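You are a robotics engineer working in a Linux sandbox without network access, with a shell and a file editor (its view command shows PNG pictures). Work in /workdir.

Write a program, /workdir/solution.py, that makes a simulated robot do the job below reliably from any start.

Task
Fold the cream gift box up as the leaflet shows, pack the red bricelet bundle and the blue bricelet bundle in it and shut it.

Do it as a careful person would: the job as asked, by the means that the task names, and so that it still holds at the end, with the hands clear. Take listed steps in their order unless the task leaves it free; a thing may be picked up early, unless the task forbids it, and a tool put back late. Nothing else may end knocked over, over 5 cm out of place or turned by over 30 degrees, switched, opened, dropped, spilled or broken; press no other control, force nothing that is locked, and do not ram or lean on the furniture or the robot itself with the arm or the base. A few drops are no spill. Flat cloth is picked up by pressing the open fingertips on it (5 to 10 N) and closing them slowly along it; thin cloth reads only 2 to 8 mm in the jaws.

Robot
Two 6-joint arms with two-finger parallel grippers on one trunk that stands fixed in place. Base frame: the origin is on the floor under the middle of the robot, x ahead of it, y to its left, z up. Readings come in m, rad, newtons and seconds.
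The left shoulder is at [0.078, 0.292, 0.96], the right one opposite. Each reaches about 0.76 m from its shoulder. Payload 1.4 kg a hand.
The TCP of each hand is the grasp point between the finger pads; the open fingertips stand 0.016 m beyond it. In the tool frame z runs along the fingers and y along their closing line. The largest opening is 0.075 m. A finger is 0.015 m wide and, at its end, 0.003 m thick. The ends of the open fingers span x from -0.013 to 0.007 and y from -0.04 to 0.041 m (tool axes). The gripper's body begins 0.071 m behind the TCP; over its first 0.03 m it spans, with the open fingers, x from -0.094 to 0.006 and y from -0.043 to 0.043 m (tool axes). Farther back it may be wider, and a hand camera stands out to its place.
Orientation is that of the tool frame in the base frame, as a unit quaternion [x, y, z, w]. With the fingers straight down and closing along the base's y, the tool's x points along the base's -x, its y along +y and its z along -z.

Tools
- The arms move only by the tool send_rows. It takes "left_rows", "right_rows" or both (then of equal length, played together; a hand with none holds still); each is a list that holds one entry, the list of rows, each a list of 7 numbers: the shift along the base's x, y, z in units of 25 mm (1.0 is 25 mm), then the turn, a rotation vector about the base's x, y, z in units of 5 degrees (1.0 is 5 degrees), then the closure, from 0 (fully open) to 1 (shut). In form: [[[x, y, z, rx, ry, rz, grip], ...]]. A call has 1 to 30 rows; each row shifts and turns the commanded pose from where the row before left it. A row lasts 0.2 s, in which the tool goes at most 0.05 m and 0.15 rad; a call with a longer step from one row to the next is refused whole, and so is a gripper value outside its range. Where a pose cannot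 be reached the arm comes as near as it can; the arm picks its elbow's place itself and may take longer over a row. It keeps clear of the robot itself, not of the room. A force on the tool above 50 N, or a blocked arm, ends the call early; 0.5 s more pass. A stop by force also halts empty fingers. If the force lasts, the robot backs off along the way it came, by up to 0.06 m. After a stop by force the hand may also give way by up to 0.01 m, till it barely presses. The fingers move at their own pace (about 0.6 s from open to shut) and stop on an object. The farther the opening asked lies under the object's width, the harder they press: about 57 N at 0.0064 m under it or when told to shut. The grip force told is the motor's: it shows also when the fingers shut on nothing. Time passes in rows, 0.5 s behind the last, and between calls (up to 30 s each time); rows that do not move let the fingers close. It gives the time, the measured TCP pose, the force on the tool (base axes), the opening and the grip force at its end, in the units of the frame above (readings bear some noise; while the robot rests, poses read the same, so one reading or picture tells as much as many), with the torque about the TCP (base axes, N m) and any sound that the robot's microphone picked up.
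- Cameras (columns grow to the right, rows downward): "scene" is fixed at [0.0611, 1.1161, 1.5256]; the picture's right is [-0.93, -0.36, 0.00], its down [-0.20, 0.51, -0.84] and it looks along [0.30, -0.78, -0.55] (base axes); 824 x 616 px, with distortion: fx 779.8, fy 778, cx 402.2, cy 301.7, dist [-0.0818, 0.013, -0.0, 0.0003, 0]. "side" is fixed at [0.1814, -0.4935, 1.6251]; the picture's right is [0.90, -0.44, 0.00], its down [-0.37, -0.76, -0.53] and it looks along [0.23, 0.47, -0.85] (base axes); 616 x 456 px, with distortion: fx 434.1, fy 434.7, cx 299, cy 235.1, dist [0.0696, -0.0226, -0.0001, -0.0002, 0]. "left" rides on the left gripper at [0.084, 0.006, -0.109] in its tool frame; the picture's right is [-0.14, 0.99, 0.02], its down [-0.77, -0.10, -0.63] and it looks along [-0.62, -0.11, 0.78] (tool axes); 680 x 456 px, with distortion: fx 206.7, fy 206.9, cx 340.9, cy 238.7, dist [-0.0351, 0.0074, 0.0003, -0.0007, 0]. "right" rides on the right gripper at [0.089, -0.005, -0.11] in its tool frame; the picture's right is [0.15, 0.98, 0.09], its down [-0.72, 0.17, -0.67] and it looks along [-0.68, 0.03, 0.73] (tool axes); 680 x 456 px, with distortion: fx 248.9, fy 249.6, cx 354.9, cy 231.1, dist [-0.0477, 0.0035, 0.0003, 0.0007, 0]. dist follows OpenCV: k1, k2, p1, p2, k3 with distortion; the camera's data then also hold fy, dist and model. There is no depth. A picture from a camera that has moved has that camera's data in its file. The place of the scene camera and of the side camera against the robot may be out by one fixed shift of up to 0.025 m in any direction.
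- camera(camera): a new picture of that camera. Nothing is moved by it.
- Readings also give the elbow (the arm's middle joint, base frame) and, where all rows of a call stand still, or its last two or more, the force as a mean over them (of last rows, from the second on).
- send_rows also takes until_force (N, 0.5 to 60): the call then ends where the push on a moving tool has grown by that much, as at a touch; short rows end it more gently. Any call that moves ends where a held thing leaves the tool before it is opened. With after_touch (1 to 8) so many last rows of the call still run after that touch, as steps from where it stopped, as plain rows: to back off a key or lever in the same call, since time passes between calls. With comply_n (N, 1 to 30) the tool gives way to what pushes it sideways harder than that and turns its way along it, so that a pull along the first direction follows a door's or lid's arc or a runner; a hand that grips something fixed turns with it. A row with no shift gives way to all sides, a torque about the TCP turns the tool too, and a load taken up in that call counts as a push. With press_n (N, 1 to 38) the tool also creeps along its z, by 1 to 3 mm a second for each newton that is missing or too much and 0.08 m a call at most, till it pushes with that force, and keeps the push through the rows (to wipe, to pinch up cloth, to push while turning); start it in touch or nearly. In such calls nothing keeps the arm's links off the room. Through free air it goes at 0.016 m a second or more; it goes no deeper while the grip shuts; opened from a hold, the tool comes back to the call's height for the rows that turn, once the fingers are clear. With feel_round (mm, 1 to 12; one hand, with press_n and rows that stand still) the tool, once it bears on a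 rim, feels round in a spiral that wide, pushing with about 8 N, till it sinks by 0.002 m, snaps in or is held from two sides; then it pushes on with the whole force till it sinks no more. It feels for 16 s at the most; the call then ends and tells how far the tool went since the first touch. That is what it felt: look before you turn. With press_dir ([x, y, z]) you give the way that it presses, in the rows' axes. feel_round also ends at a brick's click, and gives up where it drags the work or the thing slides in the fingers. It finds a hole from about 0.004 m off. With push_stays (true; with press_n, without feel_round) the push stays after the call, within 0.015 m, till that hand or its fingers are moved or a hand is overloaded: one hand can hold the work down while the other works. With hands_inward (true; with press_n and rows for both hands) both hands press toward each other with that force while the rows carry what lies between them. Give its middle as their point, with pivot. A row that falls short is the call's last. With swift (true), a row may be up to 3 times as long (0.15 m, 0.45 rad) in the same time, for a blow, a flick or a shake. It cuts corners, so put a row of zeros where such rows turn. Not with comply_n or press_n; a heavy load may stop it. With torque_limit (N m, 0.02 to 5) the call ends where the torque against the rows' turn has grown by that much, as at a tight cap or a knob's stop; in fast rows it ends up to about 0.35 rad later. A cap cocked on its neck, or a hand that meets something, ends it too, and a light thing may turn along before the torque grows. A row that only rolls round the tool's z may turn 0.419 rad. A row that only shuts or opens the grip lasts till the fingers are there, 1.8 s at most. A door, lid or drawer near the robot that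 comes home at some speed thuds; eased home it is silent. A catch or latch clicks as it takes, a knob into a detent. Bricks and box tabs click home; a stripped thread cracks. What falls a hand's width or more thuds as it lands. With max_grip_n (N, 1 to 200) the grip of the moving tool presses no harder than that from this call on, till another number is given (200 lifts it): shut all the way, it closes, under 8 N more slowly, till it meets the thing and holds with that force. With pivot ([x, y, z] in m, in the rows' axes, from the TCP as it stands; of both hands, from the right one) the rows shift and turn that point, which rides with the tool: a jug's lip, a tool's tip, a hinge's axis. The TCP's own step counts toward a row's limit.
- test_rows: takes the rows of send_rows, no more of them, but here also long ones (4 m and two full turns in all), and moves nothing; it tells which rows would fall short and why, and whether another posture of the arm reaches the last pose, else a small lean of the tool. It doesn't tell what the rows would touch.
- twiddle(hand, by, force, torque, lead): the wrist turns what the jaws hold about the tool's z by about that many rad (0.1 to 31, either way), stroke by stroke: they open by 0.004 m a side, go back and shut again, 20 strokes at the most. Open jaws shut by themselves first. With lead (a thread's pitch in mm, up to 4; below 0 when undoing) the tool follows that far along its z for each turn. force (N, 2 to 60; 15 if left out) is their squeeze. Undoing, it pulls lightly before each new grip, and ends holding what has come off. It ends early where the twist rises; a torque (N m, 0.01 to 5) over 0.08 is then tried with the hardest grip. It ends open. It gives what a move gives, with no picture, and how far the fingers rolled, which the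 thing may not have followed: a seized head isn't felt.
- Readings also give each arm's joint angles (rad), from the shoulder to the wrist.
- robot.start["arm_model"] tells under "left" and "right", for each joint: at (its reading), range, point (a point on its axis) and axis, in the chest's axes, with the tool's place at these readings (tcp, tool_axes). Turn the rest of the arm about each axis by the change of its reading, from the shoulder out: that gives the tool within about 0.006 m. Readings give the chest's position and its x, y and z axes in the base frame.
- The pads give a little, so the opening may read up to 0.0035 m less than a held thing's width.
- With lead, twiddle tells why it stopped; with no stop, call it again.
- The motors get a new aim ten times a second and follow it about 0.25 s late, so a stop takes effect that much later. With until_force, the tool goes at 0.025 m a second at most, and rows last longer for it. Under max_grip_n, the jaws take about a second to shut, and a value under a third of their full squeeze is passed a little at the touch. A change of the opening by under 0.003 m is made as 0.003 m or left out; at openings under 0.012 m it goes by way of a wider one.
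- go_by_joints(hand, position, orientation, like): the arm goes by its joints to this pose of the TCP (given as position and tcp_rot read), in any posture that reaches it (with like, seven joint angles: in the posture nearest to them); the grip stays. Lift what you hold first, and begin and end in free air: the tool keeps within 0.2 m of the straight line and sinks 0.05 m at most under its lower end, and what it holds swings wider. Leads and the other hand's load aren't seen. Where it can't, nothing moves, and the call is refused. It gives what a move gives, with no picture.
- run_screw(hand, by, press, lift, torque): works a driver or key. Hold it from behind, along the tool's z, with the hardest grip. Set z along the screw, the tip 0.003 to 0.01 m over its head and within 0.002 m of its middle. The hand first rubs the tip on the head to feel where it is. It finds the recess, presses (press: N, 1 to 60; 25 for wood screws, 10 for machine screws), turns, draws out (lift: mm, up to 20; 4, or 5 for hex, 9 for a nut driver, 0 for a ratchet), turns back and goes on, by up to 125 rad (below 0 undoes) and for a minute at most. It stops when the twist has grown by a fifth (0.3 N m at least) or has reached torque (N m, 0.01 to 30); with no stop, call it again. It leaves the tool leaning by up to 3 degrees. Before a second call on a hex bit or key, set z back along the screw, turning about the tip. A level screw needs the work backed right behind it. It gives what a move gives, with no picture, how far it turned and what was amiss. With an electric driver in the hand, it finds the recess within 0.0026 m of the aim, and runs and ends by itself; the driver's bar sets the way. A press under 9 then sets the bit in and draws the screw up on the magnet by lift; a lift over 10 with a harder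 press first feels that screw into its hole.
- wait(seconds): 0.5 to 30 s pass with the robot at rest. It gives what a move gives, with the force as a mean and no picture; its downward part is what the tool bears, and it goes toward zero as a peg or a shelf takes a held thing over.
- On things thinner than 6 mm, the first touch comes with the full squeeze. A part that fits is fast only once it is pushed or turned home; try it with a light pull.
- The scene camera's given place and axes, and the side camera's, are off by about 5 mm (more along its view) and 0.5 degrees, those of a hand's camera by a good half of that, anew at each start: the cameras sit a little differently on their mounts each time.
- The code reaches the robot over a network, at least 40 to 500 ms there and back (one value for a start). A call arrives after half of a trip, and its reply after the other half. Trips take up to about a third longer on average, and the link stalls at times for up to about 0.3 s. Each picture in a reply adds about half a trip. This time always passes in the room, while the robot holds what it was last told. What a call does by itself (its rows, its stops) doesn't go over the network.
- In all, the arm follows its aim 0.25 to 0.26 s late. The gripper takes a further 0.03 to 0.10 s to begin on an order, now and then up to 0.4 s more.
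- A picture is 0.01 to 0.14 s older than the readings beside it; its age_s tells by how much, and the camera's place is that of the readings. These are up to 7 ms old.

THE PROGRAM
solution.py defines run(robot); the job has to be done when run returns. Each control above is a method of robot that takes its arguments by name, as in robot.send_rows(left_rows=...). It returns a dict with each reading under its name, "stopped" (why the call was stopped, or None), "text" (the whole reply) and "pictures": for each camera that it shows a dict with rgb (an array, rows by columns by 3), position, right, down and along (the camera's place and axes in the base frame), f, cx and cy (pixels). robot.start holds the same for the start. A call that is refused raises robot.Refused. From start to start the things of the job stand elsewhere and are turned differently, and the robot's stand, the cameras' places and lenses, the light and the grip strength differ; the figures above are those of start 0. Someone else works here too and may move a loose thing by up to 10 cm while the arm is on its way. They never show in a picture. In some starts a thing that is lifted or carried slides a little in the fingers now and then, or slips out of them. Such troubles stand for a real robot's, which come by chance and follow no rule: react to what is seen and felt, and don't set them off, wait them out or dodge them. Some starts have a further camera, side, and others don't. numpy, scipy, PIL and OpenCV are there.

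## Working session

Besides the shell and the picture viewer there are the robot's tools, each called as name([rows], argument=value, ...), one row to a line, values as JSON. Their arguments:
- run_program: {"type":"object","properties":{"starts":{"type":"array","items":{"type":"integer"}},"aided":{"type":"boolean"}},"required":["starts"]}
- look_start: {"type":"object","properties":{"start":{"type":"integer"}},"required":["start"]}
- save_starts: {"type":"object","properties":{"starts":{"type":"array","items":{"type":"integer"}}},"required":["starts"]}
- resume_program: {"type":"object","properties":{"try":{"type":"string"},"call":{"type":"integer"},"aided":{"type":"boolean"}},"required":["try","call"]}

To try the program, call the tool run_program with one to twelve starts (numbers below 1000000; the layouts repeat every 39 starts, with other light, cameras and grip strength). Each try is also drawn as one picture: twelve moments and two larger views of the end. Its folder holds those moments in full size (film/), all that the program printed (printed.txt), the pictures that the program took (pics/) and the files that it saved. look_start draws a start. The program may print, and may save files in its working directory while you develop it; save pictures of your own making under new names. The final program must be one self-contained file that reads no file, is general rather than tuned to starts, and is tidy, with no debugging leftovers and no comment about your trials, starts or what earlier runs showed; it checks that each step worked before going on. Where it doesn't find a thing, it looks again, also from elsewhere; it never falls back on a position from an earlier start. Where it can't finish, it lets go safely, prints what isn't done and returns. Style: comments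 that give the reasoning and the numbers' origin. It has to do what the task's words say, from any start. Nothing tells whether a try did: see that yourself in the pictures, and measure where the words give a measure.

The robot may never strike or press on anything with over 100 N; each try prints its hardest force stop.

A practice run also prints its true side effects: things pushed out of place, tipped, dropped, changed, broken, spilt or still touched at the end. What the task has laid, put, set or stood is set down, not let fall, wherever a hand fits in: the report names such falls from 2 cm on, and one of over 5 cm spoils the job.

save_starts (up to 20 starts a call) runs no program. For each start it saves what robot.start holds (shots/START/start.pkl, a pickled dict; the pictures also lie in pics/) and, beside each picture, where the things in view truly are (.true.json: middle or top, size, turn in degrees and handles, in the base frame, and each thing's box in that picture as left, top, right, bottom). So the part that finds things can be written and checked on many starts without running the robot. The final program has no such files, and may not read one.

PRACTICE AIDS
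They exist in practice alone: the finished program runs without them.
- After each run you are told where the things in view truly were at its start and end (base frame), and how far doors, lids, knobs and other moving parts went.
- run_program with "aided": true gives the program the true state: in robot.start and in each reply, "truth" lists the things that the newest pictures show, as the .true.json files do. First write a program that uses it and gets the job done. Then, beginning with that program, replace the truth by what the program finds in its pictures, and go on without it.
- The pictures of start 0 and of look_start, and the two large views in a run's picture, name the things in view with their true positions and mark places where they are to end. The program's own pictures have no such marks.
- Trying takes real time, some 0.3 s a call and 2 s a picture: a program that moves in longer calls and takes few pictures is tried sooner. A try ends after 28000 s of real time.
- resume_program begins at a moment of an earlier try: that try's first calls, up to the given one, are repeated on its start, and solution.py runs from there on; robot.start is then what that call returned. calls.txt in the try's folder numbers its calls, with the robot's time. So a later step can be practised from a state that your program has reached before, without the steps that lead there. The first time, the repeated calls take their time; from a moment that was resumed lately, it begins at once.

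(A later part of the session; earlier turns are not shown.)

View /workdir/tmp/ends127.png

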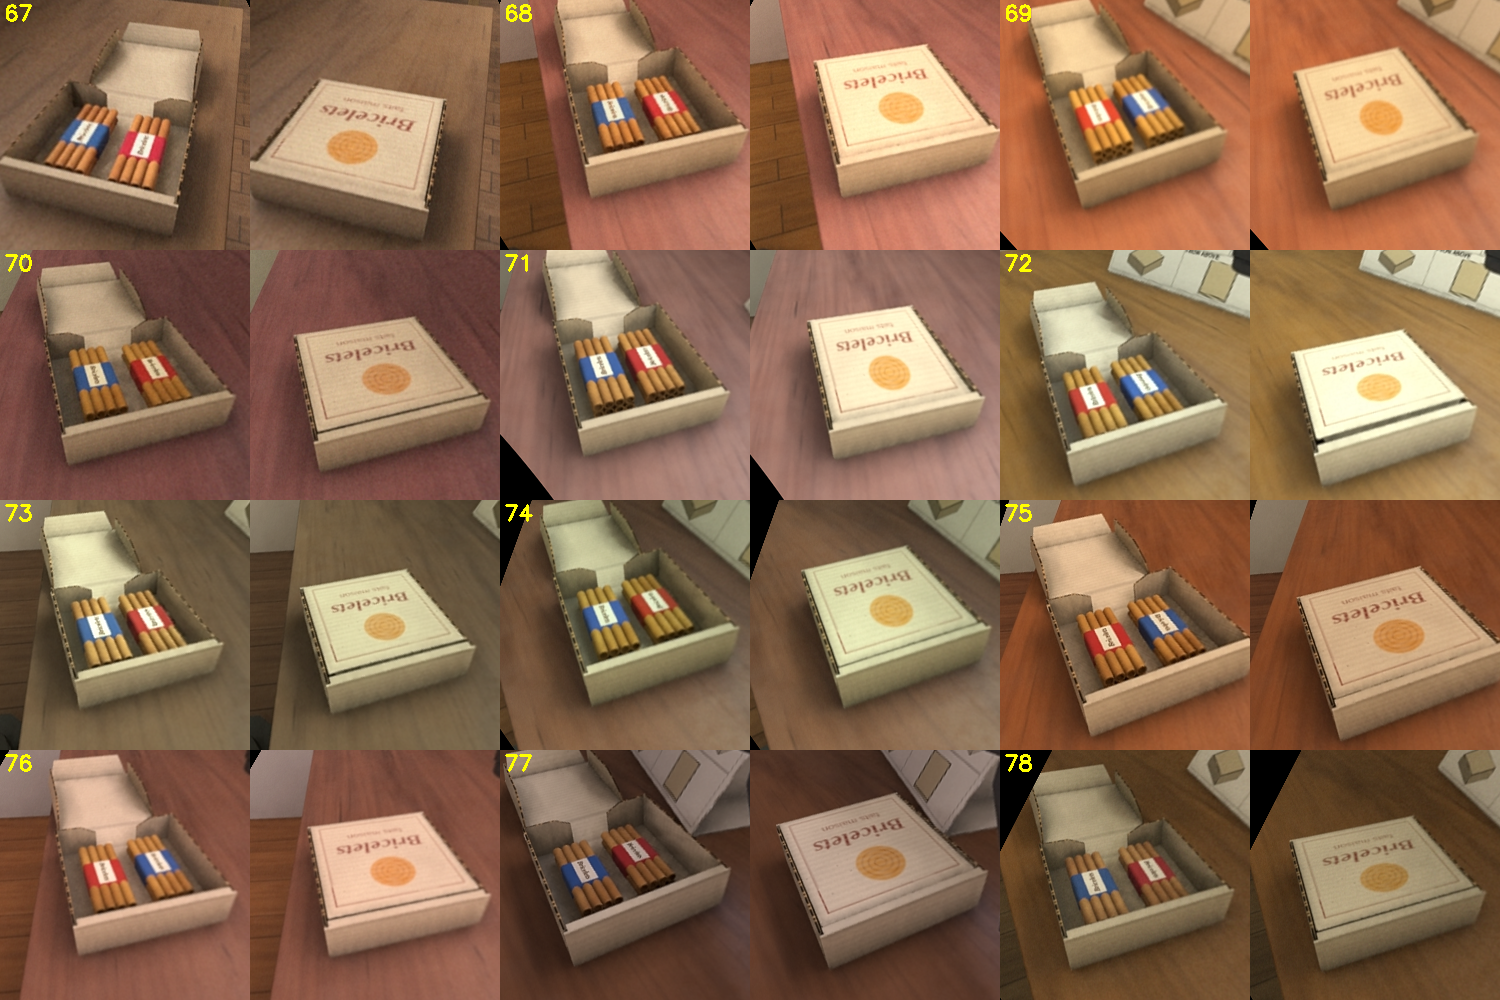

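View /workdir/runs/127_start73/film.png

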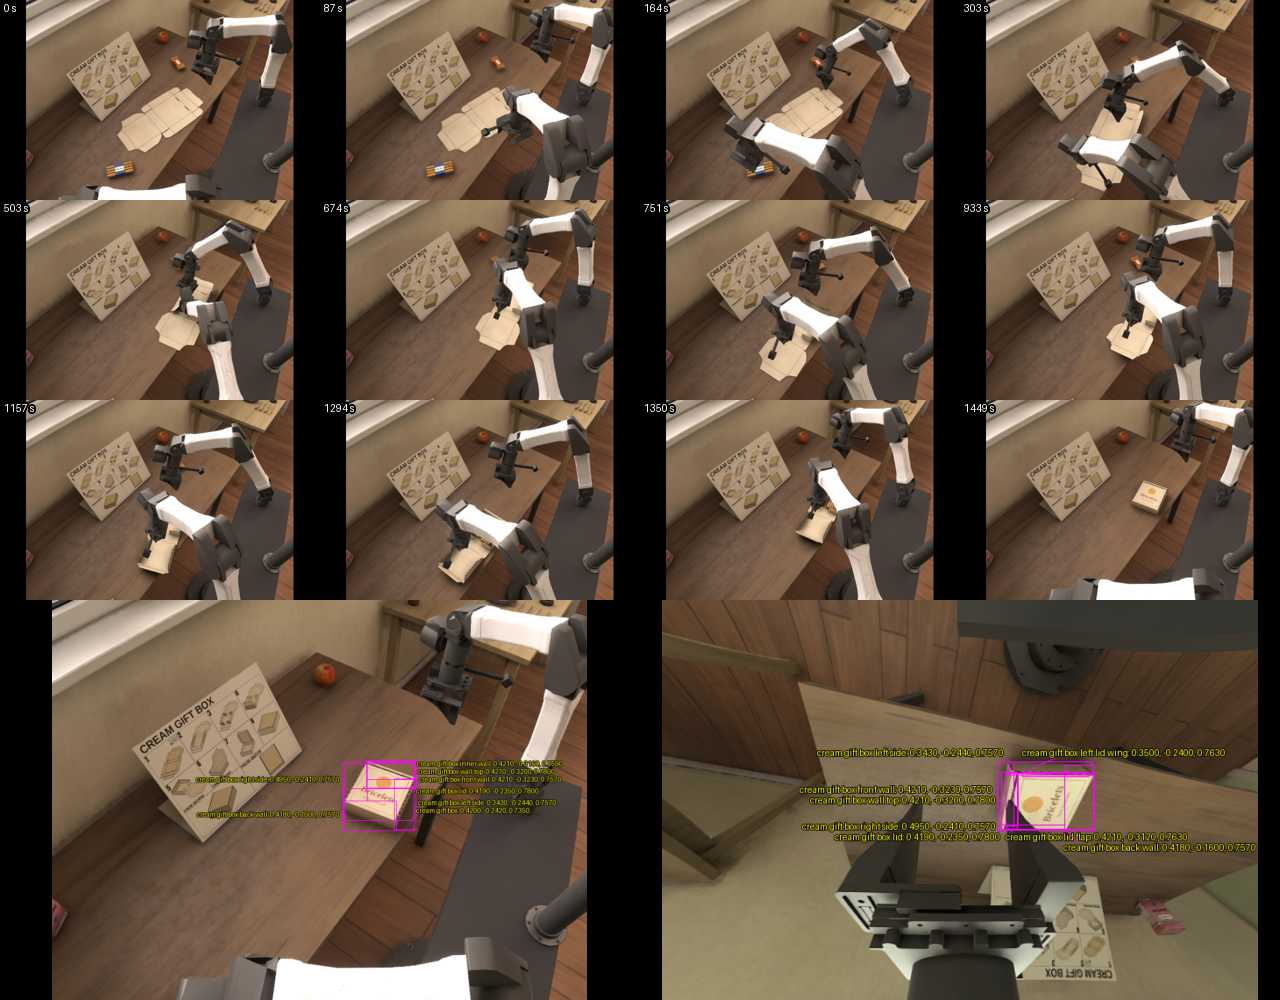

